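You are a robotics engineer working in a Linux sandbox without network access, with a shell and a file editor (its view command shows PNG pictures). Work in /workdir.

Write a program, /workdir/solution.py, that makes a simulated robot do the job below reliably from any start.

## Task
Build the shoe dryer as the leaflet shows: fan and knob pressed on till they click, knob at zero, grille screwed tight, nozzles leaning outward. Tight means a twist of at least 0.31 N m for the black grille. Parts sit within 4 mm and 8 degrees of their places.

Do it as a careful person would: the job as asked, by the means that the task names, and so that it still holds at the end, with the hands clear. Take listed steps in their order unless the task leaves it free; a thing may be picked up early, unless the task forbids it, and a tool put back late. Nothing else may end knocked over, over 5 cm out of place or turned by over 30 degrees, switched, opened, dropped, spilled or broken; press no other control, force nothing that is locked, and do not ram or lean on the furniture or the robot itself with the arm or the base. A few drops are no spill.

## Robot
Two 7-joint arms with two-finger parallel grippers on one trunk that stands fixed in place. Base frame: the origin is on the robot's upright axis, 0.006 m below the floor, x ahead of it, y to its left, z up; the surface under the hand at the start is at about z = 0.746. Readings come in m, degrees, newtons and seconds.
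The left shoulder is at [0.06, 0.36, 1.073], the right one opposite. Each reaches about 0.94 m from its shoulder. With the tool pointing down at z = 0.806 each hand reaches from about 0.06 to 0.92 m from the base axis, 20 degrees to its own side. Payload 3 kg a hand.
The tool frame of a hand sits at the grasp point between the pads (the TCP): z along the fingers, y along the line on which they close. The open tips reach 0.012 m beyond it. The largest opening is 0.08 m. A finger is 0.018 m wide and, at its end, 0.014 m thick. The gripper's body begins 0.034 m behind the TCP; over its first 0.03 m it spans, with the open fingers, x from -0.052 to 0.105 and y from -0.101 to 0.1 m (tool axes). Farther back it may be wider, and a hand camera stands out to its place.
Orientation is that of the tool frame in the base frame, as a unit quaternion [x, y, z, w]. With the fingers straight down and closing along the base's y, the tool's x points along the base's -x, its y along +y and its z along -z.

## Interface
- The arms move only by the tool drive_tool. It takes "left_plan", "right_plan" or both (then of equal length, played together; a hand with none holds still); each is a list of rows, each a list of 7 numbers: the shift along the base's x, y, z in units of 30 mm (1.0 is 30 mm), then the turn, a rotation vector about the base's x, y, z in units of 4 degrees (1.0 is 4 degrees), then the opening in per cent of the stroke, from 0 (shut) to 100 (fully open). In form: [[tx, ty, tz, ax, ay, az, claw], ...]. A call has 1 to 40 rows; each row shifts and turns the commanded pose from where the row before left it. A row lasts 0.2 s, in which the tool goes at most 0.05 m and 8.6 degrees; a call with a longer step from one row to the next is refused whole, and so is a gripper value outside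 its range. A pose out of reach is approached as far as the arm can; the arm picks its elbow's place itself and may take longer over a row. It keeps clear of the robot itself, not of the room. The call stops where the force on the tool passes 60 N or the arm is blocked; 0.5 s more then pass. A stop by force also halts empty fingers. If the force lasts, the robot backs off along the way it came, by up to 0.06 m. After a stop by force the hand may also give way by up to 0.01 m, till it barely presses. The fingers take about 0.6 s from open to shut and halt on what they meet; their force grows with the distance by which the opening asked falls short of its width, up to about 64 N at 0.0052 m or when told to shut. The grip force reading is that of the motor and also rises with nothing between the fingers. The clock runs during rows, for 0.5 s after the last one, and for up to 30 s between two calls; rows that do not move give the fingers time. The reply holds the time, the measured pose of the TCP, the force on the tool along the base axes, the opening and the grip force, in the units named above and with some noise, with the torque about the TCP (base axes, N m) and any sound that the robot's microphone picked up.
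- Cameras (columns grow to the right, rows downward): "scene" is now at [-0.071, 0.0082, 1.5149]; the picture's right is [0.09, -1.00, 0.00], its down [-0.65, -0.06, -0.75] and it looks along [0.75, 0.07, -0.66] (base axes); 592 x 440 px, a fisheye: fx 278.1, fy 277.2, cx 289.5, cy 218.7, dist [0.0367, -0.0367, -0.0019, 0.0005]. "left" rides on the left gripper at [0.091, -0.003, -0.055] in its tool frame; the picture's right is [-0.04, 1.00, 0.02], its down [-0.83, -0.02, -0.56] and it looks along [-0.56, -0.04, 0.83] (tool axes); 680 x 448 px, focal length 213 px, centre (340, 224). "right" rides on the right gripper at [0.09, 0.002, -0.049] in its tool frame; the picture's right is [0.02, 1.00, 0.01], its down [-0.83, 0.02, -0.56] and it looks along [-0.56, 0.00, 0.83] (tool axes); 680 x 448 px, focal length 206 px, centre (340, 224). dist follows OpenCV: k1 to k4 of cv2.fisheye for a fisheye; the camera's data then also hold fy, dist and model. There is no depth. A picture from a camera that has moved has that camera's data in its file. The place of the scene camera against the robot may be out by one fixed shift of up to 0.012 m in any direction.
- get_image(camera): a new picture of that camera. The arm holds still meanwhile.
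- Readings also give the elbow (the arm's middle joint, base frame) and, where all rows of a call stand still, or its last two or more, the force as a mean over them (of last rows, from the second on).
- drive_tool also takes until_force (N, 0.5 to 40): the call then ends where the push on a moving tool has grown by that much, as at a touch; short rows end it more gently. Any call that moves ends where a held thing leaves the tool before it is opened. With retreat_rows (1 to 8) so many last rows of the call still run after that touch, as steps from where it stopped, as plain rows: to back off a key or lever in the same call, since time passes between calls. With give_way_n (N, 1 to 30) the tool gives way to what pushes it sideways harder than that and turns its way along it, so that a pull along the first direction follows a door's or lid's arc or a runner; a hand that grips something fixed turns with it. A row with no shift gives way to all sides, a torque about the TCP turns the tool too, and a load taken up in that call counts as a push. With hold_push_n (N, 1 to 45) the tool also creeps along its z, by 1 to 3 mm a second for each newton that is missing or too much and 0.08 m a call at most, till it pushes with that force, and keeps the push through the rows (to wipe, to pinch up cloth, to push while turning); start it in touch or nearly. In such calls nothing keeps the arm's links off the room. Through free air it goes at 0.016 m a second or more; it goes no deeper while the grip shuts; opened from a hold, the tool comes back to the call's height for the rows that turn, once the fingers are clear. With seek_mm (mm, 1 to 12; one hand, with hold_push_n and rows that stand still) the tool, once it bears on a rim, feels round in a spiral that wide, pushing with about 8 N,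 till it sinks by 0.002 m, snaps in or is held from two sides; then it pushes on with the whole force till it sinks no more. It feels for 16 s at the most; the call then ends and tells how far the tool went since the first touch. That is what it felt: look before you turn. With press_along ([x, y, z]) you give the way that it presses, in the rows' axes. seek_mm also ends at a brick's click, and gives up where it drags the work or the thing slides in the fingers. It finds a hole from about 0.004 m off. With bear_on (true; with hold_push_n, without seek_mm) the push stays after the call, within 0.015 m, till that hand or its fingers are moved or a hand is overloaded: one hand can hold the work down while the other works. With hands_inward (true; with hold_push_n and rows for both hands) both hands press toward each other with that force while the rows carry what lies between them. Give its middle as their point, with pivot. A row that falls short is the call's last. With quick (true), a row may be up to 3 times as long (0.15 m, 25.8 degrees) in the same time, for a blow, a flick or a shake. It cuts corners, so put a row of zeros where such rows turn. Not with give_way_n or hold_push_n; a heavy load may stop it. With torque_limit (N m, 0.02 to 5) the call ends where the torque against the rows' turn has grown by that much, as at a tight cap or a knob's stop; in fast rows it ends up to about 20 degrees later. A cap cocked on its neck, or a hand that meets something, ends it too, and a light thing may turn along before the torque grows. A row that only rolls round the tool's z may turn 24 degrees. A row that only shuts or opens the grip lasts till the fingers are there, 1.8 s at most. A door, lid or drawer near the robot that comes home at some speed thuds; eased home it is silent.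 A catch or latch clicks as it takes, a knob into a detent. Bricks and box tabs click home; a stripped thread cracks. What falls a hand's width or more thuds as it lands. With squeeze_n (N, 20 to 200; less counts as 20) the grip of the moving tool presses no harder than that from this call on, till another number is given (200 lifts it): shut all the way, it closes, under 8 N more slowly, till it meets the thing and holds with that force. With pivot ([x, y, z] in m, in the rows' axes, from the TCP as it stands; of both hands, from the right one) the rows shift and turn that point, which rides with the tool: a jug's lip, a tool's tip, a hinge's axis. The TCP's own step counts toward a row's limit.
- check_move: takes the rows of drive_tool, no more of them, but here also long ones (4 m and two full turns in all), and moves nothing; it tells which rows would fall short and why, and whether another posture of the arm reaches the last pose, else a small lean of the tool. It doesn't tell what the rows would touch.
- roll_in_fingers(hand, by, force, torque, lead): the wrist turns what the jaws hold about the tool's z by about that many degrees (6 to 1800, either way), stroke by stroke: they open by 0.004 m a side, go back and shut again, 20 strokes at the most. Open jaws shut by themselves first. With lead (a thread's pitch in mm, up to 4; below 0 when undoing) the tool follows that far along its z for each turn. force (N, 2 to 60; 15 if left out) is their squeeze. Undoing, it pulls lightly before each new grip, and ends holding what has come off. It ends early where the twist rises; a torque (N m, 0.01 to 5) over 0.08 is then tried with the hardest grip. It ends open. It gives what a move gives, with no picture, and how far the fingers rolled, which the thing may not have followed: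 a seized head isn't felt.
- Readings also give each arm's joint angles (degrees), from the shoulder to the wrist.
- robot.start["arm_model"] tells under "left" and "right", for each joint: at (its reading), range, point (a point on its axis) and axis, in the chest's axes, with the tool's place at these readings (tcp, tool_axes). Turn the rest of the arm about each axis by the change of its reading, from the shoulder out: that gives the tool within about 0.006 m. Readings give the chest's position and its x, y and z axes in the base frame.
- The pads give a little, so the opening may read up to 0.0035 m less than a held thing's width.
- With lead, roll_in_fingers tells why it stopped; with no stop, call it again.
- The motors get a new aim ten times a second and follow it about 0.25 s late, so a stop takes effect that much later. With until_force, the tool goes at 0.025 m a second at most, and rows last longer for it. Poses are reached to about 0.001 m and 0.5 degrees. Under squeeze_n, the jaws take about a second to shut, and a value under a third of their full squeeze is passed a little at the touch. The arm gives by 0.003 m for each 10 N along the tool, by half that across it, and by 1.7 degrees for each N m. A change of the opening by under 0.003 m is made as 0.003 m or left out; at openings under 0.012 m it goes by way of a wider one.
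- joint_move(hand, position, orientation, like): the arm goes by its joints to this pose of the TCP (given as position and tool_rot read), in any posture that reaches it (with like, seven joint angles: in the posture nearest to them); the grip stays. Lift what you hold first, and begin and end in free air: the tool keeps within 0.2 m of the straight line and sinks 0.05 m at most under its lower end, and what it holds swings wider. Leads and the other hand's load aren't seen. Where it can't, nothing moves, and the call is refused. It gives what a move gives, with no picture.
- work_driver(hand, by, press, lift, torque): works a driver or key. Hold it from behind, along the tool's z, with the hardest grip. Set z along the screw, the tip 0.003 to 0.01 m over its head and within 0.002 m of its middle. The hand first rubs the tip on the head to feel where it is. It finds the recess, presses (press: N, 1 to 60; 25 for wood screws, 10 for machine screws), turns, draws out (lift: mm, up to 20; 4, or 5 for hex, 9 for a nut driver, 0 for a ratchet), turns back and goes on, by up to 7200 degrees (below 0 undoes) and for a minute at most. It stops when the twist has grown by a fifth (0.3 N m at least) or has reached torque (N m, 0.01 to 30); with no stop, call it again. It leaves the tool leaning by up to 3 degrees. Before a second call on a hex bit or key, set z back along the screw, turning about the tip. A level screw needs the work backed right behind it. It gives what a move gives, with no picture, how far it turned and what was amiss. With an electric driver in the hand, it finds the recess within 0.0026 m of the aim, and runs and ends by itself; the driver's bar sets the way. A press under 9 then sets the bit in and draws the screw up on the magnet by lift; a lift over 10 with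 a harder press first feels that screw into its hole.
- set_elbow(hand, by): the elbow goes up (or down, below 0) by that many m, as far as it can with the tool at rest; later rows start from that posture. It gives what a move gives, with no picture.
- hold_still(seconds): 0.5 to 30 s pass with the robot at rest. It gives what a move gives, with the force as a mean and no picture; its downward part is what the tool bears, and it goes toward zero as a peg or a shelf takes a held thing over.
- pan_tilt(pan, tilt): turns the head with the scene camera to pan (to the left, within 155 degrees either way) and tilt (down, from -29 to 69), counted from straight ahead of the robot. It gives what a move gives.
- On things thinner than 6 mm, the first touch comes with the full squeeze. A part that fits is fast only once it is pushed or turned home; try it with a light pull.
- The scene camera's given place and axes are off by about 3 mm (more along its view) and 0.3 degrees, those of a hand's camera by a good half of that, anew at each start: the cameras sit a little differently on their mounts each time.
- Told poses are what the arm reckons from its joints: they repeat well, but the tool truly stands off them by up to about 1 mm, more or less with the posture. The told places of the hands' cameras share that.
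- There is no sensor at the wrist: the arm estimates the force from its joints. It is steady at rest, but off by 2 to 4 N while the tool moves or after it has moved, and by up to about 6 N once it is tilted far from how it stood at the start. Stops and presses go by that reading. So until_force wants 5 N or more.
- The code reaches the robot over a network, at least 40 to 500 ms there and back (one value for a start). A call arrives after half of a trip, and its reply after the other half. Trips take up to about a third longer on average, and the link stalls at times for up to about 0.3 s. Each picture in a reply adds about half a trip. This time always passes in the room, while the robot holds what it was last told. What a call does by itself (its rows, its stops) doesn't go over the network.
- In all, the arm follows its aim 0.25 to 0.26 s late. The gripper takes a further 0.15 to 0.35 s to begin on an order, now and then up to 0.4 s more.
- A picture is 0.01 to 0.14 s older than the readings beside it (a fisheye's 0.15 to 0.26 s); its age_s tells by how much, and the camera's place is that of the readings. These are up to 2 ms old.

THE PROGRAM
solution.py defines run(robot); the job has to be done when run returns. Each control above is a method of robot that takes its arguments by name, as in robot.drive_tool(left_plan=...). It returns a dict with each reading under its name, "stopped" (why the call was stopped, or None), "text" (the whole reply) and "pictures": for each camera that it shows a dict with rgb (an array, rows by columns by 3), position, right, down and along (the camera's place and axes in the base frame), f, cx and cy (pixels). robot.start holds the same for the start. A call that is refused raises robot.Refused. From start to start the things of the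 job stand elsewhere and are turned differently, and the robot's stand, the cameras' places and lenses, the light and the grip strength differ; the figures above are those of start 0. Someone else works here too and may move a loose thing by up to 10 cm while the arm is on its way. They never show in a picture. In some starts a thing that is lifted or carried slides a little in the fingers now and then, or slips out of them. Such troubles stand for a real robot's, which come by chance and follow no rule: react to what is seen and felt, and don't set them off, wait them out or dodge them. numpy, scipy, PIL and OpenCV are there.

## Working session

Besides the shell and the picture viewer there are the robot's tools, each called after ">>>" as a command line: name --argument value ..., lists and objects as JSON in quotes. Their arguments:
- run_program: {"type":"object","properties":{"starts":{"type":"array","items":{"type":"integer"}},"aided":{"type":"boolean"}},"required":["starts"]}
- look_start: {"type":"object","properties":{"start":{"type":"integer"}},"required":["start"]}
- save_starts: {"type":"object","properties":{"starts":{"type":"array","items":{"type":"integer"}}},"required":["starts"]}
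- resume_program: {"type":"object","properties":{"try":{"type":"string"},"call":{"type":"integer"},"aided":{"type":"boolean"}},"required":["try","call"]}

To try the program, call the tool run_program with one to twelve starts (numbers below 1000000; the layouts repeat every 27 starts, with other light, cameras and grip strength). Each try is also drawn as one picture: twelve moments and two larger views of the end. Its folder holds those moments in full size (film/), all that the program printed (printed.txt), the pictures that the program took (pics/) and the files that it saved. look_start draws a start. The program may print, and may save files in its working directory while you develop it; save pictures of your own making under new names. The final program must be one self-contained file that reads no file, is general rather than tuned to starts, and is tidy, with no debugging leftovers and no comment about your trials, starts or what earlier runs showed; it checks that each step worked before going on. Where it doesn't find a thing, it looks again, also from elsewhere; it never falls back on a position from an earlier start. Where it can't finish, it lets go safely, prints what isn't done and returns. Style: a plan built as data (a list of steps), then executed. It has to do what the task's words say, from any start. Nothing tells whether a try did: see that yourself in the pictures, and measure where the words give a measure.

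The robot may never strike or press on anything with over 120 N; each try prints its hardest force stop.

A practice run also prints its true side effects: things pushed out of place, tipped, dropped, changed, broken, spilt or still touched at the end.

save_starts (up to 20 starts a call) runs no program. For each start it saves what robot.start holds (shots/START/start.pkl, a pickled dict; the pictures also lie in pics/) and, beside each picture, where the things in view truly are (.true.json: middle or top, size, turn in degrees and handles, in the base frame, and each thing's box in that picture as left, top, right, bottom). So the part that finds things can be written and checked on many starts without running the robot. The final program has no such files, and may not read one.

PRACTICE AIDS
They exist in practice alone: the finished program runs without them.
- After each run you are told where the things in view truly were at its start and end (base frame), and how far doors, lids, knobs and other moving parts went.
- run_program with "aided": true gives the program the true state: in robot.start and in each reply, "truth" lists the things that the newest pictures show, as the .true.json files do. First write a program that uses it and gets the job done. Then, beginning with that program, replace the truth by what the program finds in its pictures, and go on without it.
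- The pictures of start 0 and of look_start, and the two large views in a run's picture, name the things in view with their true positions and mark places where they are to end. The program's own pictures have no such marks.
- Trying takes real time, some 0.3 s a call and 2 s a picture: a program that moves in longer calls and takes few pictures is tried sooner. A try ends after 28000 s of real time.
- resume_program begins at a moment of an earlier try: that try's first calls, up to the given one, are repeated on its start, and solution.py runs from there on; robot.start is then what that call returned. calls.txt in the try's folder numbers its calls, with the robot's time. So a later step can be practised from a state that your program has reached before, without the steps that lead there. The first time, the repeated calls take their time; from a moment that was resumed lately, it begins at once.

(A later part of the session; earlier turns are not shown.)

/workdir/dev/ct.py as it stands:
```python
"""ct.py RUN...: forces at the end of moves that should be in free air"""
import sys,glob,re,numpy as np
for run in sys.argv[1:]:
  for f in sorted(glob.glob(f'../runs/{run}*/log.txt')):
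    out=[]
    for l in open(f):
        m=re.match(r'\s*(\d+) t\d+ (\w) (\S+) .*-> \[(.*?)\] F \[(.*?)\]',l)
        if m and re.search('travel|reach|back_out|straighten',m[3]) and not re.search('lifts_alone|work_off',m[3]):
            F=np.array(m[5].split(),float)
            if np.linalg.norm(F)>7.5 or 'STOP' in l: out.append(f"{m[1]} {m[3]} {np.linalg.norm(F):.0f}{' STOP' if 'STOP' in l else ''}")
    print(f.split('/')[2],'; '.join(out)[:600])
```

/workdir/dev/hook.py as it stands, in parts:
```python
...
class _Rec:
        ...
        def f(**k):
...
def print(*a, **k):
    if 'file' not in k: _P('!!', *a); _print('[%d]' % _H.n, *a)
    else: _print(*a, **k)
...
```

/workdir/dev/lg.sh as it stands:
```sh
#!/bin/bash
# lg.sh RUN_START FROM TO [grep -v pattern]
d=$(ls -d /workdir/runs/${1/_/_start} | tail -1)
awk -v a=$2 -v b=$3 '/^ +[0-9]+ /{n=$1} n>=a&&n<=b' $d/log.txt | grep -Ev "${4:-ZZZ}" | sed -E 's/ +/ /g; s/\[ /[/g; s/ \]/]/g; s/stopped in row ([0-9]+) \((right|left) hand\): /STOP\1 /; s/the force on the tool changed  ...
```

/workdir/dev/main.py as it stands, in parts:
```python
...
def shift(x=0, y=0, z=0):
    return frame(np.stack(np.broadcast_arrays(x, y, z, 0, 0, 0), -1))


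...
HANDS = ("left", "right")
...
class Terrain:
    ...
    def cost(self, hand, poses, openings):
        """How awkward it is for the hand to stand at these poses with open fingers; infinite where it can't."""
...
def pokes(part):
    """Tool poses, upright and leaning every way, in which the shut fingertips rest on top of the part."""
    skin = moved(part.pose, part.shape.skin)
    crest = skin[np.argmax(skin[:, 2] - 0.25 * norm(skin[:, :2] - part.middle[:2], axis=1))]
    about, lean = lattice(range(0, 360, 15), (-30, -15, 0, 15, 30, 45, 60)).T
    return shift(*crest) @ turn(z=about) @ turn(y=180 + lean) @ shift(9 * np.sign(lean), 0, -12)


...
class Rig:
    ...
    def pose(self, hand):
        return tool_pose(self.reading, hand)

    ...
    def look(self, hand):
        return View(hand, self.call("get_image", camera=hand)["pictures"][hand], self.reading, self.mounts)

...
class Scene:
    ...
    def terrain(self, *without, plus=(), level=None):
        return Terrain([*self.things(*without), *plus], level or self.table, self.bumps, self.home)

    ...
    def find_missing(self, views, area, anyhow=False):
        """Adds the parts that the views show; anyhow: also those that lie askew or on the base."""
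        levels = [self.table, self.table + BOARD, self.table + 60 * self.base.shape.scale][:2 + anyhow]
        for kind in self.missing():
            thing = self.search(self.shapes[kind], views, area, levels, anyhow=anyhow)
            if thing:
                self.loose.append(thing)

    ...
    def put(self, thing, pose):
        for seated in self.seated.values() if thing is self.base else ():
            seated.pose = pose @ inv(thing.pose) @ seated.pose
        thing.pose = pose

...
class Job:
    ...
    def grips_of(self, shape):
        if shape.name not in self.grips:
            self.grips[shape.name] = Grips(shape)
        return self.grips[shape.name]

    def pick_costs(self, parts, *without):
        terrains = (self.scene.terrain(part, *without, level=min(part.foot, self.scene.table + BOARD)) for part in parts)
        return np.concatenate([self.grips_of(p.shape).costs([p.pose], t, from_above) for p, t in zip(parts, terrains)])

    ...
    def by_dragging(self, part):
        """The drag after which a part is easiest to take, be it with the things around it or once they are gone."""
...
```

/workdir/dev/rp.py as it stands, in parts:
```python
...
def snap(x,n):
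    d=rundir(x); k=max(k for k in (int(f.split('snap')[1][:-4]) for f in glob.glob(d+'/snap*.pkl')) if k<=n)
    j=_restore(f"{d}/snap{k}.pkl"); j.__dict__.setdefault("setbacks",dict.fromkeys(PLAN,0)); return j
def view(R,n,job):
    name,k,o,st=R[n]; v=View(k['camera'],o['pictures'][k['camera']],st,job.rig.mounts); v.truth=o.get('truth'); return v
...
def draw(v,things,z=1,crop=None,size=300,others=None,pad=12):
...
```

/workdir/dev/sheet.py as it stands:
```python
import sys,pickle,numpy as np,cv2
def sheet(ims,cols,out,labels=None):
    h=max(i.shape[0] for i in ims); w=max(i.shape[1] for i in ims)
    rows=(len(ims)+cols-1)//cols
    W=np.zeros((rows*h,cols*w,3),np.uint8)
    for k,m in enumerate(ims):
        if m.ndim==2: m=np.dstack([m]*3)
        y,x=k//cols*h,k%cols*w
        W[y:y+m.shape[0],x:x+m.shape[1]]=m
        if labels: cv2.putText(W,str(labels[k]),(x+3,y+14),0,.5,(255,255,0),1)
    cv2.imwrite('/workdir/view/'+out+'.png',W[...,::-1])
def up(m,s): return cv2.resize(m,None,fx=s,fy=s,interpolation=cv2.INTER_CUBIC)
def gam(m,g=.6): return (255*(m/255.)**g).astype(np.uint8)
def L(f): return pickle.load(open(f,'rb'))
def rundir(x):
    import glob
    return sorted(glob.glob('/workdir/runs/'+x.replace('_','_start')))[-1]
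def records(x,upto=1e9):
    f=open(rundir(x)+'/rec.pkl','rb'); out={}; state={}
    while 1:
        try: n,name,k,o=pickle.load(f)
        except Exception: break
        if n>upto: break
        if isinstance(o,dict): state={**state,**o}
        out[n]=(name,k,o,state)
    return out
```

>>> run_program --starts '[93,94,95,96,97,98,99,100,101,102,103,107]'

```text
start 93: the program ran to its end; ended at 1050 s after 765 calls; force stops 0; side effects: none; picture: runs/046_start93/film.png
truly, at the start (base frame, m): shoe dryer base middle [0.631, 0.068, 0.783], turned -90.0 degrees; short black duct middle [0.666, -0.198, 0.79], turned -41.0 degrees; teal nozzle middle [0.76, 0.375, 0.801], turned 83.0 degrees; short black duct middle [0.75, -0.062, 0.758], turned 158.0 degrees; teal nozzle middle [0.685, 0.384, 0.801], turned 83.0 degrees; long white duct middle [0.655, -0.133, 0.817], turned -42.0 degrees; teal nozzle middle [0.747, 0.268, 0.801], turned -97.0 degrees; long white duct middle [0.797, -0.326, 0.81], turned 47.0 degrees; teal nozzle middle [0.652, 0.261, 0.801], turned 158.0 degrees; yellow charcoal cartridge middle [0.794, -0.17, 0.768], turned -39.0 degrees; yellow charcoal cartridge middle [0.54, -0.277, 0.776], turned -90.0 degrees; blue filter middle [0.523, 0.44, 0.76], turned -6.0 degrees; white fan wheel middle [0.567, -0.175, 0.765], turned -90.0 degrees; black grille middle [0.479, 0.255, 0.766], turned -19.0 degrees; orange timer knob middle [0.612, 0.398, 0.761], turned -167.0 degrees; nozzle board middle [0.633, 0.336, 0.755], turned -97.0 degrees
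truly, at the end (base frame, m): shoe dryer base middle [0.627, 0.07, 0.783], turned -90.0 degrees; short black duct middle [0.556, 0.15, 0.838], turned -89.0 degrees; teal nozzle middle [0.555, -0.022, 0.904], turned -90.0 degrees; short black duct middle [0.556, -0.01, 0.838], turned 90.0 degrees; teal nozzle middle [0.556, 0.163, 0.904], turned 92.0 degrees; long white duct middle [0.698, 0.15, 0.866], turned -90.0 degrees; teal nozzle middle [0.697, -0.023, 0.96], turned -90.0 degrees; long white duct middle [0.698, -0.01, 0.866], turned 90.0 degrees; teal nozzle middle [0.698, 0.162, 0.96], turned 90.0 degrees; yellow charcoal cartridge middle [0.627, 0.15, 0.792], turned -115.0 degrees; yellow charcoal cartridge middle [0.627, -0.01, 0.793], turned -41.0 degrees; blue filter middle [0.626, 0.07, 0.808], turned -37.0 degrees; black grille middle [0.627, 0.07, 0.817], turned 84.0 degrees; orange timer knob middle [0.55, 0.07, 0.809], turned -92.0 degrees
[529] second short duct: the left arm stopped: stopped in row 6 (right hand): the held thing left the tool; the commanded pose is now the measured one
[529] withdrawing: the part has left the fingers
[603] second short duct: the part has left the fingers
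[687] first low nozzle: the part has left the fingers
[765] The shoe dryer is built.
[765] time 1050.1 cpu 150

start 94: the program ran to its end; ended at 931 s after 647 calls; force stops 0; side effects: none; picture: runs/046_start94/film.png
truly, at the start (base frame, m): shoe dryer base middle [0.635, 0.095, 0.783], turned -179.0 degrees; short black duct middle [0.904, -0.308, 0.757], turned 79.0 degrees; teal nozzle middle [0.815, 0.456, 0.801], turned 56.0 degrees; short black duct middle [0.834, -0.1, 0.789], turned -67.0 degrees; teal nozzle middle [0.705, 0.468, 0.801], turned 20.0 degrees; long white duct middle [0.717, -0.161, 0.818], turned 159.0 degrees; teal nozzle middle [0.797, 0.303, 0.801], turned -87.0 degrees; long white duct middle [0.785, -0.206, 0.818], turned -69.0 degrees; teal nozzle middle [0.724, 0.3, 0.801], turned -87.0 degrees; yellow charcoal cartridge middle [0.715, -0.276, 0.775], turned 100.0 degrees; yellow charcoal cartridge middle [0.598, -0.239, 0.775], turned -93.0 degrees; blue filter middle [0.592, 0.469, 0.759], turned -173.0 degrees; white fan wheel middle [0.632, -0.135, 0.764], turned -93.0 degrees; black grille middle [0.564, 0.272, 0.768], turned 77.0 degrees; orange timer knob middle [0.629, 0.393, 0.76], turned -114.0 degrees; duct board middle [0.706, -0.177, 0.753], turned -93.0 degrees
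truly, at the end (base frame, m): shoe dryer base middle [0.635, 0.095, 0.783], turned -179.0 degrees; short black duct middle [0.553, 0.166, 0.839], turned 1.0 degrees; teal nozzle middle [0.731, 0.024, 0.964], turned 1.0 degrees; short black duct middle [0.716, 0.168, 0.839], turned 1.0 degrees; teal nozzle middle [0.541, 0.021, 0.964], turned -179.0 degrees; long white duct middle [0.718, 0.023, 0.868], turned -180.0 degrees; teal nozzle middle [0.54, 0.166, 0.907], turned -179.0 degrees; long white duct middle [0.554, 0.021, 0.868], turned 1.0 degrees; teal nozzle middle [0.73, 0.168, 0.907], turned 1.0 degrees; yellow charcoal cartridge middle [0.717, 0.095, 0.792], turned 94.0 degrees; yellow charcoal cartridge middle [0.553, 0.094, 0.792], turned -93.0 degrees; blue filter middle [0.635, 0.094, 0.808], turned 141.0 degrees; black grille middle [0.635, 0.095, 0.817], turned 75.0 degrees; orange timer knob middle [0.634, 0.174, 0.809], turned -175.0 degrees
[647] The shoe dryer is built.
[647] time 931.3 cpu 89

start 95: the program ran to its end; ended at 1168 s after 741 calls; force stops 0; side effects: none; picture: runs/046_start95/film.png
truly, at the start (base frame, m): shoe dryer base middle [0.66, 0.11, 0.785], turned -82.0 degrees; short black duct middle [0.732, -0.152, 0.792], turned 59.0 degrees; teal nozzle middle [0.741, 0.613, 0.762], turned 147.0 degrees; short black duct middle [0.706, -0.067, 0.792], turned -21.0 degrees; teal nozzle middle [0.623, 0.483, 0.804], turned 50.0 degrees; long white duct middle [0.759, -0.235, 0.821], turned -101.0 degrees; teal nozzle middle [0.727, 0.332, 0.804], turned -93.0 degrees; long white duct middle [0.839, -0.1, 0.821], turned -96.0 degrees; teal nozzle middle [0.631, 0.322, 0.804], turned 12.0 degrees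; yellow charcoal cartridge middle [0.802, -0.222, 0.778], turned 124.0 degrees; yellow charcoal cartridge middle [0.604, -0.234, 0.778], turned -83.0 degrees; blue filter middle [0.497, 0.474, 0.761], turned 167.0 degrees; white fan wheel middle [0.619, -0.124, 0.766], turned -83.0 degrees; black grille middle [0.524, 0.33, 0.77], turned -30.0 degrees; orange timer knob middle [0.585, 0.415, 0.762], turned 157.0 degrees; nozzle board middle [0.62, 0.395, 0.756], turned -93.0 degrees
truly, at the end (base frame, m): shoe dryer base middle [0.658, 0.11, 0.785], turned -82.0 degrees; short black duct middle [0.574, 0.183, 0.843], turned 98.0 degrees; teal nozzle middle [0.572, 0.196, 0.912], turned 99.0 degrees; short black duct middle [0.596, 0.017, 0.843], turned -82.0 degrees; teal nozzle middle [0.743, 0.024, 0.97], turned -82.0 degrees; long white duct middle [0.72, 0.202, 0.872], turned -83.0 degrees; teal nozzle middle [0.598, 0.004, 0.912], turned -82.0 degrees; long white duct middle [0.742, 0.037, 0.872], turned -82.0 degrees; teal nozzle middle [0.719, 0.215, 0.97], turned 96.0 degrees; yellow charcoal cartridge middle [0.67, 0.028, 0.795], turned 113.0 degrees; yellow charcoal cartridge middle [0.647, 0.193, 0.795], turned -150.0 degrees; blue filter middle [0.658, 0.11, 0.811], turned 142.0 degrees; black grille middle [0.658, 0.11, 0.82], turned -11.0 degrees; orange timer knob middle [0.578, 0.099, 0.812], turned -82.0 degrees; nozzle board middle [0.614, 0.419, 0.756], turned -96.0 degrees
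[590] second low nozzle: the part has left the fingers
[668] second low nozzle: the part does not sit in the fingers as it should
[671] withdrawing: the part has left the fingers
[741] The shoe dryer is built.
[741] time 1168.0 cpu 151

start 96: the program ran to its end; ended at 977 s after 626 calls; force stops 0; side effects: none; picture: runs/046_start96/film.png
truly, at the start (base frame, m): shoe dryer base middle [0.675, 0.061, 0.78], turned -85.0 degrees; short black duct middle [0.802, -0.312, 0.787], turned -80.0 degrees; teal nozzle middle [0.734, 0.453, 0.798], turned 107.0 degrees; short black duct middle [0.755, -0.306, 0.787], turned 70.0 degrees; teal nozzle middle [0.664, 0.432, 0.798], turned 107.0 degrees; long white duct middle [0.815, -0.219, 0.816], turned 176.0 degrees; teal nozzle middle [0.768, 0.342, 0.798], turned -73.0 degrees; long white duct middle [0.748, -0.13, 0.816], turned 11.0 degrees; teal nozzle middle [0.685, 0.303, 0.798], turned 20.0 degrees; yellow charcoal cartridge middle [0.701, -0.294, 0.773], turned 97.0 degrees; yellow charcoal cartridge middle [0.592, -0.295, 0.773], turned -88.0 degrees; blue filter middle [0.533, 0.467, 0.756], turned 35.0 degrees; white fan wheel middle [0.618, -0.189, 0.762], turned -88.0 degrees; black grille middle [0.551, 0.252, 0.765], turned 39.0 degrees; orange timer knob middle [0.646, 0.338, 0.757], turned -145.0 degrees; duct board middle [0.696, -0.225, 0.751], turned -88.0 degrees
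truly, at the end (base frame, m): shoe dryer base middle [0.675, 0.061, 0.78], turned -85.0 degrees; short black duct middle [0.596, 0.137, 0.837], turned -85.0 degrees; teal nozzle middle [0.61, -0.04, 0.905], turned -86.0 degrees; short black duct middle [0.609, -0.027, 0.837], turned 94.0 degrees; teal nozzle middle [0.594, 0.15, 0.905], turned 95.0 degrees; long white duct middle [0.74, 0.149, 0.866], turned 95.0 degrees; teal nozzle middle [0.755, -0.028, 0.963], turned -86.0 degrees; long white duct middle [0.755, -0.015, 0.866], turned 95.0 degrees; teal nozzle middle [0.739, 0.162, 0.963], turned 95.0 degrees; yellow charcoal cartridge middle [0.681, -0.022, 0.79], turned 12.0 degrees; yellow charcoal cartridge middle [0.668, 0.143, 0.79], turned -27.0 degrees; blue filter middle [0.674, 0.061, 0.806], turned -8.0 degrees; black grille middle [0.675, 0.061, 0.815], turned 32.0 degrees; orange timer knob middle [0.596, 0.055, 0.807], turned -85.0 degrees
[626] The shoe dryer is built.
[626] time 977.3 cpu 125

start 97: the program ran to its end; ended at 1124 s after 625 calls; force stops 0; side effects: none; picture: runs/046_start97/film.png
truly, at the start (base frame, m): shoe dryer base middle [0.674, 0.244, 0.788], turned -83.0 degrees; short black duct middle [0.726, 0.0, 0.795], turned -156.0 degrees; teal nozzle middle [0.702, 0.642, 0.806], turned 43.0 degrees; short black duct middle [0.729, -0.086, 0.795], turned 12.0 degrees; teal nozzle middle [0.614, 0.613, 0.806], turned 28.0 degrees; long white duct middle [0.843, 0.011, 0.823], turned -108.0 degrees; teal nozzle middle [0.757, 0.504, 0.806], turned -73.0 degrees; long white duct middle [0.856, -0.073, 0.823], turned 54.0 degrees; teal nozzle middle [0.699, 0.458, 0.806], turned 105.0 degrees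; yellow charcoal cartridge middle [0.782, -0.031, 0.781], turned -59.0 degrees; yellow charcoal cartridge middle [0.624, -0.111, 0.781], turned -79.0 degrees; blue filter middle [0.44, 0.611, 0.761], turned -139.0 degrees; white fan wheel middle [0.631, -0.004, 0.77], turned -79.0 degrees; black grille middle [0.581, 0.422, 0.773], turned 168.0 degrees; orange timer knob middle [0.605, 0.554, 0.765], turned 32.0 degrees; duct board middle [0.713, -0.026, 0.759], turned -79.0 degrees
truly, at the end (base frame, m): shoe dryer base middle [0.674, 0.244, 0.788], turned -83.0 degrees; short black duct middle [0.592, 0.315, 0.844], turned -82.0 degrees; teal nozzle middle [0.734, 0.347, 0.968], turned 97.0 degrees; short black duct middle [0.613, 0.155, 0.844], turned -83.0 degrees; teal nozzle middle [0.757, 0.16, 0.968], turned -82.0 degrees; long white duct middle [0.735, 0.334, 0.872], turned 97.0 degrees; teal nozzle middle [0.59, 0.328, 0.912], turned 98.0 degrees; long white duct middle [0.755, 0.173, 0.872], turned 97.0 degrees; teal nozzle middle [0.615, 0.142, 0.912], turned -83.0 degrees; yellow charcoal cartridge middle [0.684, 0.163, 0.798], turned -67.0 degrees; yellow charcoal cartridge middle [0.663, 0.325, 0.798], turned -129.0 degrees; blue filter middle [0.675, 0.244, 0.813], turned 107.0 degrees; black grille middle [0.674, 0.244, 0.822], turned 10.0 degrees; orange timer knob middle [0.596, 0.234, 0.814], turned -83.0 degrees; nozzle board middle [0.629, 0.521, 0.759], turned -73.0 degrees
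[625] The shoe dryer is built.
[625] time 1124.3 cpu 95

start 98: the program ran to its end; ended at 1757 s after 963 calls; force stops 0; side effects: none; picture: runs/046_start98/film.png
truly, at the start (base frame, m): shoe dryer base middle [0.7, 0.027, 0.778], turned -98.0 degrees; short black duct middle [0.846, -0.375, 0.753], turned -105.0 degrees; teal nozzle middle [0.842, 0.375, 0.796], turned 80.0 degrees; short black duct middle [0.813, -0.194, 0.784], turned -94.0 degrees; teal nozzle middle [0.771, 0.388, 0.796], turned 80.0 degrees; long white duct middle [0.788, -0.267, 0.812], turned 28.0 degrees; teal nozzle middle [0.822, 0.263, 0.796], turned -100.0 degrees; long white duct middle [0.724, -0.354, 0.812], turned 100.0 degrees; teal nozzle middle [0.751, 0.276, 0.796], turned -100.0 degrees; yellow charcoal cartridge middle [0.732, -0.296, 0.77], turned 36.0 degrees; yellow charcoal cartridge middle [0.562, -0.303, 0.77], turned -98.0 degrees; blue filter middle [0.696, 0.439, 0.755], turned 35.0 degrees; white fan wheel middle [0.604, -0.205, 0.76], turned -98.0 degrees; black grille middle [0.607, 0.243, 0.764], turned 42.0 degrees; orange timer knob middle [0.692, 0.361, 0.756], turned 33.0 degrees; duct board middle [0.673, -0.252, 0.749], turned -98.0 degrees
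truly, at the end (base frame, m): shoe dryer base middle [0.7, 0.027, 0.778], turned -98.0 degrees; short black duct middle [0.619, -0.043, 0.833], turned -97.0 degrees; teal nozzle middle [0.617, -0.055, 0.9], turned -97.0 degrees; short black duct middle [0.64, 0.116, 0.833], turned -98.0 degrees; teal nozzle middle [0.868, 0.07, 0.761], turned 86.0 degrees; long white duct middle [0.781, 0.097, 0.861], turned 82.0 degrees; teal nozzle middle [0.782, 0.11, 0.956], turned 82.0 degrees; long white duct middle [0.759, -0.062, 0.861], turned -99.0 degrees; teal nozzle middle [0.757, -0.074, 0.956], turned -99.0 degrees; yellow charcoal cartridge middle [0.689, -0.053, 0.787], turned -42.0 degrees; yellow charcoal cartridge middle [0.711, 0.107, 0.787], turned -41.0 degrees; blue filter middle [0.7, 0.027, 0.803], turned 9.0 degrees; black grille middle [0.7, 0.027, 0.812], turned 10.0 degrees; orange timer knob middle [0.623, 0.038, 0.804], turned -98.0 degrees
[497] second high nozzle: the nozzle is not where it was
[716] first low nozzle: the left arm stopped: stopped in row 13 (left hand): the held thing left the tool; the commanded pose is now the measured one
[720] withdrawing: the part has left the fingers
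[791] second low nozzle: no hand can bring the part to its seat
[805] second low nozzle: no hand can bring the part to its seat
[821] second low nozzle: no hand can bring the part to its seat
[837] second low nozzle: no hand can bring the part to its seat
[852] second low nozzle: no hand can bring the part to its seat
[866] second low nozzle: no hand can bring the part to its seat
[880] second low nozzle: no hand can bring the part to its seat
[897] second low nozzle: no hand can bring the part to its seat
[912] second low nozzle: no hand can bring the part to its seat
[928] second low nozzle: no hand can bring the part to its seat
[943] second low nozzle: no hand can bring the part to its seat
[957] second low nozzle: no hand can bring the part to its seat
[963] Not done: second low nozzle
[963] time 1757.2 cpu 261

start 99: the program ran to its end; ended at 798 s after 563 calls; force stops 0; side effects: none; picture: runs/046_start99/film.png
truly, at the start (base frame, m): shoe dryer base middle [0.617, 0.132, 0.781], turned 4.0 degrees; short black duct middle [0.882, -0.051, 0.755], turned 121.0 degrees; teal nozzle middle [0.848, 0.476, 0.798], turned -21.0 degrees; short black duct middle [0.69, -0.184, 0.787], turned -177.0 degrees; teal nozzle middle [0.772, 0.454, 0.798], turned 83.0 degrees; long white duct middle [0.75, -0.099, 0.816], turned -52.0 degrees; teal nozzle middle [0.827, 0.335, 0.798], turned -97.0 degrees; long white duct middle [0.808, -0.201, 0.816], turned -44.0 degrees; teal nozzle middle [0.758, 0.344, 0.798], turned -97.0 degrees; yellow charcoal cartridge middle [0.626, -0.24, 0.773], turned -93.0 degrees; yellow charcoal cartridge middle [0.565, -0.237, 0.773], turned -93.0 degrees; blue filter middle [0.583, 0.521, 0.754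], turned -125.0 degrees; white fan wheel middle [0.599, -0.134, 0.762], turned -93.0 degrees; black grille middle [0.507, 0.383, 0.758], turned -14.0 degrees; orange timer knob middle [0.682, 0.429, 0.757], turned -77.0 degrees; duct board middle [0.673, -0.176, 0.751], turned -93.0 degrees
truly, at the end (base frame, m): shoe dryer base middle [0.617, 0.132, 0.781], turned 4.0 degrees; short black duct middle [0.703, 0.065, 0.837], turned 4.0 degrees; teal nozzle middle [0.517, 0.198, 0.962], turned -178.0 degrees; short black duct middle [0.54, 0.054, 0.837], turned -176.0 degrees; teal nozzle middle [0.708, 0.21, 0.962], turned 4.0 degrees; long white duct middle [0.694, 0.209, 0.865], turned 4.0 degrees; teal nozzle middle [0.528, 0.052, 0.905], turned -176.0 degrees; long white duct middle [0.53, 0.198, 0.865], turned 3.0 degrees; teal nozzle middle [0.716, 0.065, 0.905], turned 4.0 degrees; yellow charcoal cartridge middle [0.699, 0.137, 0.79], turned 119.0 degrees; yellow charcoal cartridge middle [0.536, 0.126, 0.79], turned -79.0 degrees; blue filter middle [0.618, 0.132, 0.806], turned -141.0 degrees; black grille middle [0.617, 0.132, 0.815], turned 13.0 degrees; orange timer knob middle [0.622, 0.053, 0.807], turned 6.0 degrees
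[65] fan: the fan is not where it was
[563] The shoe dryer is built.
[563] time 797.9 cpu 97

start 100: the program ran to its end; ended at 1072 s after 633 calls; force stops 0; side effects: none; picture: runs/046_start100/film.png
truly, at the start (base frame, m): shoe dryer base middle [0.681, 0.14, 0.775], turned -89.0 degrees; short black duct middle [0.742, -0.26, 0.782], turned -110.0 degrees; teal nozzle middle [0.786, 0.45, 0.793], turned 84.0 degrees; short black duct middle [0.809, -0.167, 0.782], turned -48.0 degrees; teal nozzle middle [0.716, 0.457, 0.793], turned 84.0 degrees; long white duct middle [0.728, -0.07, 0.81], turned 174.0 degrees; teal nozzle middle [0.776, 0.341, 0.793], turned -96.0 degrees; long white duct middle [0.748, -0.148, 0.81], turned -123.0 degrees; teal nozzle middle [0.705, 0.347, 0.793], turned -96.0 degrees; yellow charcoal cartridge middle [0.68, -0.233, 0.768], turned -88.0 degrees; yellow charcoal cartridge middle [0.619, -0.235, 0.768], turned -88.0 degrees; blue filter middle [0.594, 0.523, 0.752], turned 113.0 degrees; white fan wheel middle [0.643, -0.132, 0.757], turned -88.0 degrees; black grille middle [0.535, 0.375, 0.761], turned -97.0 degrees; orange timer knob middle [0.653, 0.445, 0.753], turned 92.0 degrees; duct board middle [0.719, -0.166, 0.746], turned -88.0 degrees
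truly, at the end (base frame, m): shoe dryer base middle [0.681, 0.14, 0.775], turned -89.0 degrees; short black duct middle [0.612, 0.059, 0.83], turned -89.0 degrees; teal nozzle middle [0.753, 0.049, 0.953], turned -88.0 degrees; short black duct middle [0.608, 0.218, 0.83], turned -88.0 degrees; teal nozzle middle [0.749, 0.236, 0.953], turned 90.0 degrees; long white duct middle [0.749, 0.222, 0.858], turned 91.0 degrees; teal nozzle middle [0.608, 0.231, 0.897], turned 92.0 degrees; long white duct middle [0.753, 0.062, 0.858], turned -88.0 degrees; teal nozzle middle [0.613, 0.046, 0.897], turned -89.0 degrees; yellow charcoal cartridge middle [0.683, 0.06, 0.785], turned 154.0 degrees; yellow charcoal cartridge middle [0.679, 0.22, 0.785], turned -153.0 degrees; blue filter middle [0.681, 0.14, 0.8], turned 98.0 degrees; black grille middle [0.681, 0.14, 0.809], turned -147.0 degrees; orange timer knob middle [0.604, 0.138, 0.801], turned -90.0 degrees
[557] second low nozzle: the left arm stopped: the arm touched something
[633] The shoe dryer is built.
[633] time 1072.1 cpu 100

start 101: the program ran to its end; ended at 805 s after 560 calls; force stops 0; side effects: none; picture: runs/046_start101/film.png
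truly, at the start (base frame, m): shoe dryer base middle [0.705, 0.091, 0.791], turned -90.0 degrees; short black duct middle [0.72, -0.147, 0.798], turned 95.0 degrees; teal nozzle middle [0.856, 0.483, 0.809], turned -111.0 degrees; short black duct middle [0.764, -0.272, 0.798], turned 19.0 degrees; teal nozzle middle [0.767, 0.445, 0.809], turned 89.0 degrees; long white duct middle [0.836, -0.165, 0.827], turned -132.0 degrees; teal nozzle middle [0.848, 0.309, 0.809], turned 44.0 degrees; long white duct middle [0.848, -0.268, 0.827], turned -75.0 degrees; teal nozzle middle [0.764, 0.329, 0.809], turned -91.0 degrees; yellow charcoal cartridge middle [0.91, -0.077, 0.775], turned 8.0 degrees; yellow charcoal cartridge middle [0.603, -0.258, 0.783], turned -90.0 degrees; blue filter middle [0.57, 0.502, 0.765], turned 24.0 degrees; white fan wheel middle [0.634, -0.148, 0.771], turned -90.0 degrees; black grille middle [0.578, 0.288, 0.773], turned 20.0 degrees; orange timer knob middle [0.697, 0.41, 0.766], turned -138.0 degrees; duct board middle [0.713, -0.189, 0.76], turned -90.0 degrees
truly, at the end (base frame, m): shoe dryer base middle [0.705, 0.091, 0.791], turned -90.0 degrees; short black duct middle [0.629, 0.006, 0.849], turned 89.0 degrees; teal nozzle middle [0.631, 0.19, 0.921], turned 89.0 degrees; short black duct middle [0.63, 0.177, 0.849], turned 89.0 degrees; teal nozzle middle [0.629, -0.008, 0.921], turned -90.0 degrees; long white duct middle [0.782, 0.176, 0.879], turned -90.0 degrees; teal nozzle middle [0.779, -0.009, 0.98], turned -91.0 degrees; long white duct middle [0.78, 0.005, 0.879], turned -91.0 degrees; teal nozzle middle [0.782, 0.19, 0.98], turned 91.0 degrees; yellow charcoal cartridge middle [0.704, 0.005, 0.801], turned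 -108.0 degrees; yellow charcoal cartridge middle [0.706, 0.178, 0.801], turned -115.0 degrees; blue filter middle [0.705, 0.091, 0.817], turned 3.0 degrees; black grille middle [0.705, 0.091, 0.827], turned -132.0 degrees; orange timer knob middle [0.623, 0.092, 0.818], turned -91.0 degrees
[560] The shoe dryer is built.
[560] time 805.4 cpu 108

start 102: the program ran to its end; ended at 1252 s after 881 calls; force stops 0; side effects: none; picture: runs/046_start102/film.png
truly, at the start (base frame, m): shoe dryer base middle [0.648, 0.02, 0.771], turned -95.0 degrees; short black duct middle [0.705, -0.194, 0.778], turned 158.0 degrees; teal nozzle middle [0.791, 0.416, 0.789], turned -144.0 degrees; short black duct middle [0.68, -0.297, 0.778], turned -64.0 degrees; teal nozzle middle [0.717, 0.378, 0.789], turned 97.0 degrees; long white duct middle [0.663, -0.382, 0.807], turned -64.0 degrees; teal nozzle middle [0.802, 0.277, 0.789], turned -83.0 degrees; long white duct middle [0.857, -0.375, 0.746], turned -105.0 degrees; teal nozzle middle [0.735, 0.239, 0.789], turned 66.0 degrees; yellow charcoal cartridge middle [0.582, -0.336, 0.764], turned -96.0 degrees; yellow charcoal cartridge middle [0.521, -0.33, 0.764], turned -96.0 degrees; blue filter middle [0.546, 0.401, 0.748], turned 152.0 degrees; white fan wheel middle [0.56, -0.228, 0.753], turned -96.0 degrees; black grille middle [0.576, 0.222, 0.757], turned 126.0 degrees; orange timer knob middle [0.648, 0.337, 0.748], turned 33.0 degrees; duct board middle [0.632, -0.274, 0.742], turned -96.0 degrees
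truly, at the end (base frame, m): shoe dryer base middle [0.648, 0.02, 0.771], turned -95.0 degrees; short black duct middle [0.57, -0.056, 0.828], turned -94.0 degrees; teal nozzle middle [0.713, -0.081, 0.953], turned -94.0 degrees; short black duct middle [0.582, 0.107, 0.828], turned -95.0 degrees; teal nozzle middle [0.728, 0.109, 0.953], turned 85.0 degrees; long white duct middle [0.726, 0.096, 0.856], turned 85.0 degrees; teal nozzle middle [0.583, 0.12, 0.896], turned 85.0 degrees; long white duct middle [0.713, -0.068, 0.856], turned 86.0 degrees; teal nozzle middle [0.569, -0.069, 0.896], turned -94.0 degrees; yellow charcoal cartridge middle [0.654, 0.101, 0.781], turned -43.0 degrees; yellow charcoal cartridge middle [0.641, -0.062, 0.781], turned 174.0 degrees; blue filter middle [0.648, 0.02, 0.797], turned 127.0 degrees; black grille middle [0.648, 0.02, 0.806], turned 153.0 degrees; orange timer knob middle [0.569, 0.026, 0.798], turned -96.0 degrees
[270] first cartridge: the part has left the fingers
[317] first cartridge: the part has left the fingers
[728] second low nozzle: the part has left the fingers
[785] second low nozzle: the part has left the fingers
[810] second low nozzle: the nozzle is not where it was
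[881] The shoe dryer is built.
[881] time 1251.9 cpu 167

start 103: the program ran to its end; ended at 927 s after 662 calls; force stops 0; side effects: none; picture: runs/046_start103/film.png
truly, at the start (base frame, m): shoe dryer base middle [0.726, 0.034, 0.774], turned -76.0 degrees; short black duct middle [0.941, -0.264, 0.781], turned -93.0 degrees; teal nozzle middle [0.692, 0.447, 0.792], turned 111.0 degrees; short black duct middle [0.854, -0.306, 0.781], turned -156.0 degrees; teal nozzle middle [0.593, 0.387, 0.792], turned 148.0 degrees; long white duct middle [0.9, -0.166, 0.809], turned 60.0 degrees; teal nozzle middle [0.781, 0.305, 0.792], turned -64.0 degrees; long white duct middle [0.857, -0.12, 0.809], turned 65.0 degrees; teal nozzle middle [0.711, 0.271, 0.792], turned -64.0 degrees; yellow charcoal cartridge middle [0.821, -0.257, 0.766], turned -99.0 degrees; yellow charcoal cartridge middle [0.719, -0.326, 0.766], turned -71.0 degrees; blue filter middle [0.459, 0.343, 0.75], turned 128.0 degrees; white fan wheel middle [0.712, -0.218, 0.755], turned -71.0 degrees; black grille middle [0.505, 0.182, 0.757], turned 129.0 degrees; orange timer knob middle [0.663, 0.236, 0.751], turned 87.0 degrees; nozzle board middle [0.644, 0.3, 0.745], turned -64.0 degrees
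truly, at the end (base frame, m): shoe dryer base middle [0.641, -0.007, 0.774], turned -72.0 degrees; short black duct middle [0.598, -0.107, 0.83], turned 108.0 degrees; teal nozzle middle [0.68, 0.105, 0.955], turned 108.0 degrees; short black duct middle [0.547, 0.048, 0.83], turned -72.0 degrees; teal nozzle middle [0.543, 0.06, 0.898], turned 108.0 degrees; long white duct middle [0.734, -0.063, 0.858], turned 108.0 degrees; teal nozzle middle [0.739, -0.076, 0.955], turned -72.0 degrees; long white duct middle [0.684, 0.093, 0.858], turned -72.0 degrees; teal nozzle middle [0.602, -0.12, 0.898], turned -72.0 degrees; yellow charcoal cartridge middle [0.666, -0.084, 0.783], turned -89.0 degrees; yellow charcoal cartridge middle [0.615, 0.07, 0.783], turned 0.0 degrees; blue filter middle [0.641, -0.006, 0.799], turned 90.0 degrees; black grille middle [0.641, -0.007, 0.808], turned -176.0 degrees; orange timer knob middle [0.566, -0.031, 0.8], turned -72.0 degrees
[66] fan: the base is not where it was
[662] The shoe dryer is built.
[662] time 927.3 cpu 124

start 107: the program ran to its end; ended at 1213 s after 743 calls; force stops 0; side effects: none; picture: runs/046_start107/film.png
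truly, at the start (base frame, m): shoe dryer base middle [0.687, -0.001, 0.771], turned -96.0 degrees; short black duct middle [0.709, -0.181, 0.777], turned 17.0 degrees; teal nozzle middle [0.857, 0.345, 0.781], turned -121.0 degrees; short black duct middle [0.699, -0.337, 0.777], turned 84.0 degrees; teal nozzle middle [0.702, 0.414, 0.789], turned 141.0 degrees; long white duct middle [0.806, -0.308, 0.807], turned 87.0 degrees; teal nozzle middle [0.821, 0.256, 0.789], turned -84.0 degrees; long white duct middle [0.809, -0.249, 0.807], turned -113.0 degrees; teal nozzle middle [0.752, 0.249, 0.789], turned -84.0 degrees; yellow charcoal cartridge middle [0.733, -0.265, 0.763], turned -117.0 degrees; yellow charcoal cartridge middle [0.556, -0.338, 0.763], turned -96.0 degrees; blue filter middle [0.564, 0.406, 0.746], turned -98.0 degrees; white fan wheel middle [0.596, -0.234, 0.751], turned -96.0 degrees; black grille middle [0.583, 0.215, 0.755], turned -111.0 degrees; orange timer knob middle [0.674, 0.278, 0.747], turned 89.0 degrees; duct board middle [0.67, -0.28, 0.74], turned -96.0 degrees
truly, at the end (base frame, m): shoe dryer base middle [0.687, -0.001, 0.771], turned -95.0 degrees; short black duct middle [0.605, -0.077, 0.828], turned 85.0 degrees; teal nozzle middle [0.77, 0.089, 0.957], turned 85.0 degrees; short black duct middle [0.621, 0.09, 0.828], turned 85.0 degrees; teal nozzle middle [0.751, -0.104, 0.957], turned -96.0 degrees; long white duct middle [0.769, 0.076, 0.858], turned 85.0 degrees; teal nozzle middle [0.622, 0.103, 0.898], turned 85.0 degrees; long white duct middle [0.752, -0.091, 0.858], turned -95.0 degrees; teal nozzle middle [0.603, -0.091, 0.898], turned -96.0 degrees; yellow charcoal cartridge middle [0.679, -0.084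, 0.78], turned -11.0 degrees; yellow charcoal cartridge middle [0.695, 0.084, 0.781], turned -11.0 degrees; blue filter middle [0.687, -0.001, 0.796], turned -145.0 degrees; black grille middle [0.687, -0.001, 0.806], turned -127.0 degrees; orange timer knob middle [0.606, 0.007, 0.798], turned -99.0 degrees
[249] first cartridge: the part has left the fingers
[665] second low nozzle: the part has left the fingers
[743] The shoe dryer is built.
[743] time 1212.7 cpu 115
```

```bash
cd /workdir/dev; python3 ct.py 046; for a in "046_98 708 720" "046_100 550 558" "046_102 264 270" "046_102 722 728" "046_107 244 249" "046_107 659 665"; do echo "--- $a"; set -- $a; awk -v n=$2 '/ROUTE/{r=$0} {if ($1==n) print r}' ../runs/${1/_/_start}/log.txt; W=165 ./lg.sh $a; done
```

```text
046_start100 
046_start101 
046_start102 
046_start103 
046_start107 
046_start93 
046_start94 
046_start95 
046_start96 
046_start97 
046_start98 458 insert/reach/drive 9; 459 insert/reach/drive 14; 460 insert/reach/drive 17
046_start99 
--- 046_98 708 720
  ROUTE nozzle [767.9 372.8 796. ] pick left g91 lean0 insert left g91 lean0
 708 t1144 L pick/work_off/drive 40 [-4.8 1. -0.3] -> [766.6 387.1 844.6] F [-1.1 0.2 2.2] Tz -0.02 w41.4 E53
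 709 t1148 L pick/work_off/drive 20 [4.8 -0.9 0.4] -> [770.9 385.7 844.9] F [-1.5 -0.1 2.7] Tz 0.0 w41.4 E51
 710 img left lifts_alone/watch/look
 held nozzle 0.55 0.62 [-0.5 -0.3 -0.1 0. -0.1 -0.] 
 711 t1150 L lifts_alone/reach/drive 3 [-0.5 -0.3 16.8] -> [770.7 386. 861.7] F [-0.8 -0.3 2.1] Tz -0.06 w41.4 E51
 713 img left lifts_alone/watch/look
 held nozzle 0.56 0.61 [-0.3 -0. -0.1 0. -0. 0.] 
 LOAD -0.3 stays 0.30 nozzle free foot 8.1 []
 714 img left pick/work_off/look
 held nozzle 0.56 0.62 [-0.2 -0. -0. 0. -0. 0.] 
 715 t1153 L carry/travel/drive 1 [-0.1 0.2 18.3] -> [770.6 385.9 879.4] F [-1.1 -0.5 1.8] Tz -0.03 w41.4 E50
 716 t1156 L carry/travel/drive 13 [-32. -232.6 163.] -> [744.2 171.2 1042.8] F [-0.2 -0.3 1.2] Tz 0.04 w14.6 E11 heard: thud, thud STOP13 the held thing left the to
!! first low nozzle: the left arm stopped: STOP13 the held thing left the tool; the commanded pose is now the measured one
== STEP first low nozzle 1 call 716 t 1155.6 cpu 119
 717 t1157 L carry/travel/drive 3 [-69.1 -65.2 -61.2] -> [675. 105.7 980.9] F [-1. -1.2 1.7] Tz 0.05 w0.0 E6
 718 t1158 L carry/travel/drive 4 [-92.1 -40.8 -65.7] -> [582.3 65.2 915.9] F [0.5 0.4 2.9] Tz 0.08 w0.0 E1
 719 t1160 L carry/travel/drive 4 [-106.6 -11.4 -55.9] -> [476. 54.1 859.4] F [-1.2 0. 2.9] Tz 0.14 w0.0 E7
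 720 t1161 L travel/reach/drive 1 [0. -0.1 -5.4] -> [476.2 53.7 854.8] F [-1.4 -0.5 2.1] Tz 0.34 w0.0 E8
!! withdrawing: the part has left the fingers
--- 046_100 550 558
  ROUTE nozzle [775.5 342.  793.8] pick left g15 lean5 insert left g15 lean5
 550 t926 L approach/reach/drive 1 [0.3 0.7 -17.1] -> [774.3 331.9 859.3] F [-2.7 -1.3 0.4] Tz 0.04 w51.7 E64
 551 t928 L approach/reach/drive 1 [0. -0.1 0.2] -> [774.3 331.7 859.4] F [-2.5 -1.1 0.1] Tz 0.07 w51.7 E63
 552 t930 L approach/lower/drive 9 [0. -0. -43.8] until_force=6 -> [774.4 331.2 816.3] F [-2.8 -2.6 2.2] Tz -0.05 w51.7 E61
 short 0.1
 553 img left approach/watch/look
 follow nozzle 0.67 [-0.3 0. -0.1 0. 0. 0.1] 
 555 t935 L take_hold/close_on/grip 1 [0. 0. 0.] -> [774.3 331.1 815.9] F [-2.6 -2.7 2.1] Tz -0.05 w42.7 E62
 556 img left lifts_alone/watch/look
 held nozzle 0.67 0.68 [0. -0.1 0. -0. -0. 0.3] 
 557 t937 L lifts_alone/reach/drive 3 [-0.1 -0.3 16.7] -> [774.4 331.4 832.5] F [-3.2 -0.1 -2.4] Tz 0.01 w42.7 E61 the left forearm leant on something, up to 5 N
!! second low nozzle: the left arm stopped: the arm touched something
== STEP second low nozzle 1 call 557 t 936.6 cpu 97
 558 t939 L carry/travel/drive 7 [0.1 0.2 155.5] -> [774.8 331.4 988.3] F [-1.5 -0.6 -3.1] Tz 0.0 w42.7 E51
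--- 046_102 264 270
  ROUTE cartridge [ 521.6 -329.3  762.3] pick right g67 lean0 insert right g67 lean0
 264 t385 R lifts_alone/reach/drive 3 [0.3 -0.1 17.3] -> [522. -330.2 802.9] F [1.2 0.7 -1.3] Tz 0.21 w23.2 E11
 266 img right lifts_alone/watch/look
 held cartridge 0.56 0.67 [-0.2 0.2 -0.1 -0.2 -0. 0.] 
 LOAD 4.7 stays 0.56 cartridge STUCK foot 6.4 []
 267 t388 R carry/travel/drive 6 [100.2 121. 55.5] -> [622.6 -208.9 858.7] F [0.5 0.8 1.] Tz 0.18 w0.0 E26 STOP6 the held thing left the tool; the commanded pose is 
 268 t390 R carry/travel/drive 5 [47. 151.2 23.8] -> [669.5 -57.4 882.6] F [-2.1 0.5 2.6] Tz 0.11 w0.0 E43
 269 t392 R carry/travel/drive 5 [-14.8 158.5 -2.] -> [654.9 99.8 879.9] F [0.6 0.2 1.] Tz 0.07 w0.0 E47
 270 t393 R travel/reach/drive 1 [-0. 0.3 -10.3] -> [654.9 100.8 870.4] F [1.7 1.3 1.1] Tz 0.21 w0.0 E48
!! first cartridge: the part has left the fingers
== STEP first cartridge 1 call 270 t 392.8 cpu 92
--- 046_102 722 728
  ROUTE nozzle [801.6 278.6 790.3] pick left g57 lean10 insert left g57 lean10
 722 img left lifts_alone/watch/look
 held nozzle 0.43 0.46 [-0.1 -0.6 -0.1 0. 0. -0.2] 
 723 t1012 L lifts_alone/reach/drive 3 [0.2 0.1 16.7] -> [804.3 266.8 830.] F [0.9 0.6 -2.2] Tz -0.08 w43.5 E23
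 725 img left lifts_alone/watch/look
 held nozzle 0.44 0.46 [0.2 -0.4 0.1 0. -0. -0.] 
 LOAD 2.0 stays 0.58 nozzle free foot 8.8 []
 726 t1018 L carry/travel/drive 15 [-95.5 -88.4 267.2] -> [708.8 178.4 1097.2] F [0.7 1. 0.2] Tz 0.26 w27.4 E37 heard: thud STOP15 the held thing left the tool; the 
 727 t1021 L carry/travel/drive 14 [-124. -47.3 -105.2] -> [585.3 132.2 992.5] F [0.8 1.9 0.4] Tz 0.25 w0.0 E39
 728 t1022 L travel/reach/drive 2 [-0.1 -0.3 -32.7] -> [583.9 130.6 960.1] F [1.7 1.6 -0.4] Tz 0.07 w0.0 E46
!! second low nozzle: the part has left the fingers
== STEP second low nozzle 1 call 728 t 1022.3 cpu 145
--- 046_107 244 249
  ROUTE cartridge [ 555.7 -338.2  763. ] pick right g202 lean0 insert right g202 lean0
 244 t416 R take_hold/close_on/grip 1 [0. 0. 0.] -> [556.8 -338.2 786.7] F [0. -0.3 0.1] Tz -0.05 w23.8 E9
 245 img right lifts_alone/watch/look
 held cartridge 0.56 0.6 [-0. -0.2 -0. 0. 0. -0.] 
 246 t418 R lifts_alone/reach/drive 3 [-0. -0.1 17.1] -> [556.8 -337.9 803.3] F [-0.8 -1. -1.6] Tz -0.18 w23.8 E9
 248 img right lifts_alone/watch/look
 held cartridge 0.62 0.67 [-0.1 -0.1 -0. -0. 0. 0.] 
 LOAD 1.9 stays 0.42 cartridge free foot 8.3 []
 249 t422 R carry/travel/drive 6 [100.3 113.2 85.7] -> [653.3 -231.2 848.8] F [0.2 -1.6 -1.] Tz -0.12 w0.0 E3 STOP5 the held thing left the tool; the commanded pose 
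!! first cartridge: the part has left the fingers
== STEP first cartridge 1 call 249 t 421.9 cpu 78
--- 046_107 659 665
 660 t1071 L take_hold/close_on/grip 1 [0. 0. 0.] -> [822.2 246.1 814.1] F [0.7 -1.7 -0.2] Tz -0.13 w44.9 E16
 661 img left lifts_alone/watch/look
 held nozzle 0.4 0.43 [-0.1 0.3 -0.1 0.1 0. -0.1] 
 662 t1073 L lifts_alone/reach/drive 3 [0.1 -0.1 17.2] -> [821.9 246. 831.2] F [-0.7 -1.1 -1.4] Tz -0.09 w44.9 E17
 664 img left lifts_alone/watch/look
 held nozzle 0.42 0.43 [0.3 0.1 0.1 -0.1 0. 0.1] 
 LOAD 1.0 stays 0.53 nozzle free foot 9.0 []
 665 t1078 L carry/travel/drive 16 [-85.7 -83.2 271.9] -> [784.6 201.8 997.1] F [1. -1.1 1.4] Tz -0.04 w0.0 E8 heard: thud, thud STOP10 the held thing left the tool;
!! second low nozzle: the part has left the fingers
== STEP second low nozzle 1 call 665 t 1078.4 cpu 95
```

```bash
cd /workdir/dev; cat > t10.py <<'E'
from rp import *
x='046_98'
ks=sorted(int(f.split('snap')[1][:-4]) for f in glob.glob(rundir(x)+'/snap*.pkl')); print(ks)
j=snap(x,790); sc=j.scene; print([(t.shape.name,t.middle) for t in sc.loose], sc.leaflet.pose[:3,3], list(sc.seated))
if not sc.loose or True:
    R=records(x,806); ns=[n for n in range(792,806) if R[n][0]=='get_image']; j=snap(x,805); sc=j.scene
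    vs=[view(R,n,j) for n in ns]; sc.loose=[]; sc.find_missing(vs,((700,1100),(-150,300)),True)
part=sc.loose[0]; print(part.pose,part.top-sc.table)
sheet([draw(v,[part]) for v in vs[:2]],2,'a',ns)
B=sc.base.pose.copy()
for dx in (0,-45,-90,-130,-170):
    row=[]
    for dy in (-150,-100,-50,0,50,100,150):
        sc.put(sc.base,shift(dx,dy)@B); row.append(j.pick_costs([part]).min())
    print(dx,np.array(row))
sc.put(sc.base,B)
for n,t in [('base',sc.base),*sc.seated.items()]: print(n,(j.pick_costs([t])[0]+j.grips_of(t.shape).askew).min(1))
E
python3 t10.py
```

```text
[0, 84, 132, 191, 250, 284, 349, 375, 399, 489, 497, 604, 636, 684, 716, 791, 805, 821, 837, 852, 866, 880, 897, 912, 928, 943]
[('nozzle', array([838.82, 360.93, 796.21]))] [914.24 152.54 744.33] ['fan', 'filter', 'grille', 'knob', 'first cartridge', 'second cartridge', 'first long duct', 'second long duct', 'first high nozzle', 'second high nozzle', 'first short duct', 'second short duct']
[[  0.02  -1.     0.07 863.66]
 [  0.26   0.07   0.96  20.1 ]
 [ -0.97  -0.     0.26 762.15]
 [  0.     0.     0.     1.  ]] 49.25128714055165
0 [inf inf inf inf inf inf inf]
-45 [inf inf inf inf inf inf inf]
-90 [inf inf inf inf inf inf inf]
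-130 [inf inf inf inf inf inf inf]
-170 [inf inf inf inf inf inf inf]
base [9.1 inf]
fan [inf inf]
filter [inf inf]
grille [inf inf]
knob [8.55 8.04]
first cartridge [inf inf]
second cartridge [inf inf]
first long duct [inf inf]
second long duct [inf inf]
first high nozzle [1.94 0.15]
second high nozzle [0.16 3.16]
first short duct [0.04 0.11]
second short duct [inf inf]
first low nozzle [0.63 0.62]
```

View /workdir/view/a.png

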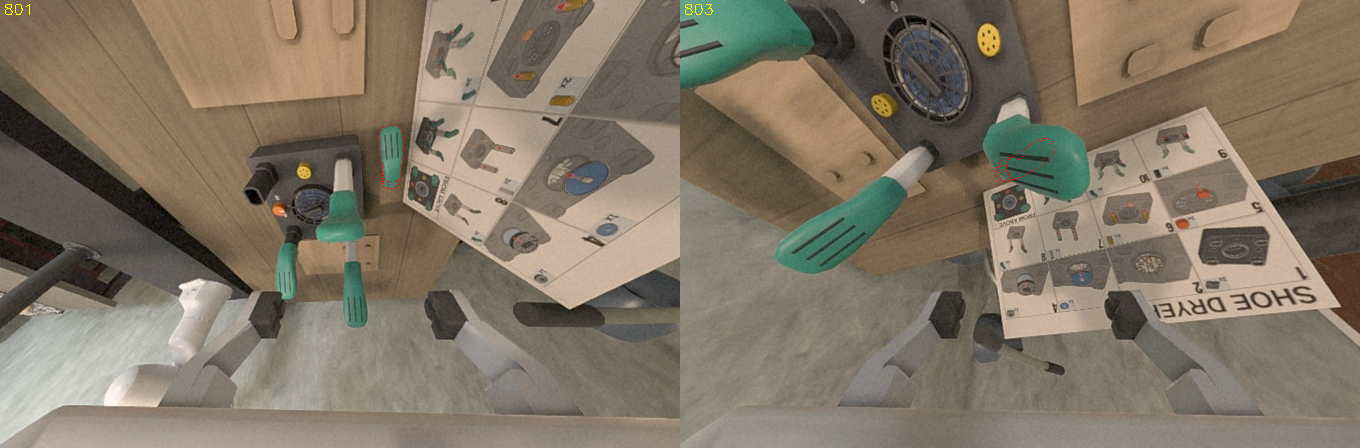

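```bash
cd /workdir/dev; python3 - <<'E'
s=open('t10.py').read().split("sheet(")[0]
s+='''
B=sc.base.pose.copy()
for dx in (0,-45,-90,-135,-180):
    row=[]
    for dy in (-100,-50,0,50,100):
        sc.put(sc.base,shift(dx,dy)@B); T=sc.terrain(part,level=part.foot); tools=pokes(part)
        c=[T.cost(h,tools,np.zeros(len(tools))).min().round(1) for h in HANDS]
        m=j.by_dragging(part) if min(c)<np.inf else None
        row.append((*map(float,c), m and (m[0].place-part.pose)[:2,3].round().tolist()))
    print(dx,row)
'''
exec(s)
E
```

```text
[0, 84, 132, 191, 250, 284, 349, 375, 399, 489, 497, 604, 636, 684, 716, 791, 805, 821, 837, 852, 866, 880, 897, 912, 928, 943]
[('nozzle', array([838.82, 360.93, 796.21]))] [914.24 152.54 744.33] ['fan', 'filter', 'grille', 'knob', 'first cartridge', 'second cartridge', 'first long duct', 'second long duct', 'first high nozzle', 'second high nozzle', 'first short duct', 'second short duct']
[[  0.02  -1.     0.07 863.66]
 [  0.26   0.07   0.96  20.1 ]
 [ -0.97  -0.     0.26 762.15]
 [  0.     0.     0.     1.  ]] 49.25128714055165
0 [(inf, inf, None), (inf, inf, None), (inf, inf, None), (inf, inf, None), (inf, inf, None)]
-45 [(inf, inf, None), (inf, inf, None), (inf, inf, None), (inf, inf, None), (inf, inf, None)]
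-90 [(1.5, inf, [-66.0, 27.0]), (2.0, inf, [-72.0, 72.0]), (inf, inf, None), (inf, inf, None), (inf, inf, None)]
-135 [(1.0, inf, [-66.0, 27.0]), (2.0, inf, [-72.0, 72.0]), (inf, inf, None), (inf, inf, None), (inf, inf, None)]
-180 [(1.0, inf, [-66.0, 27.0]), (2.0, inf, [-66.0, 27.0]), (inf, inf, None), (inf, inf, None), (inf, inf, None)]
```

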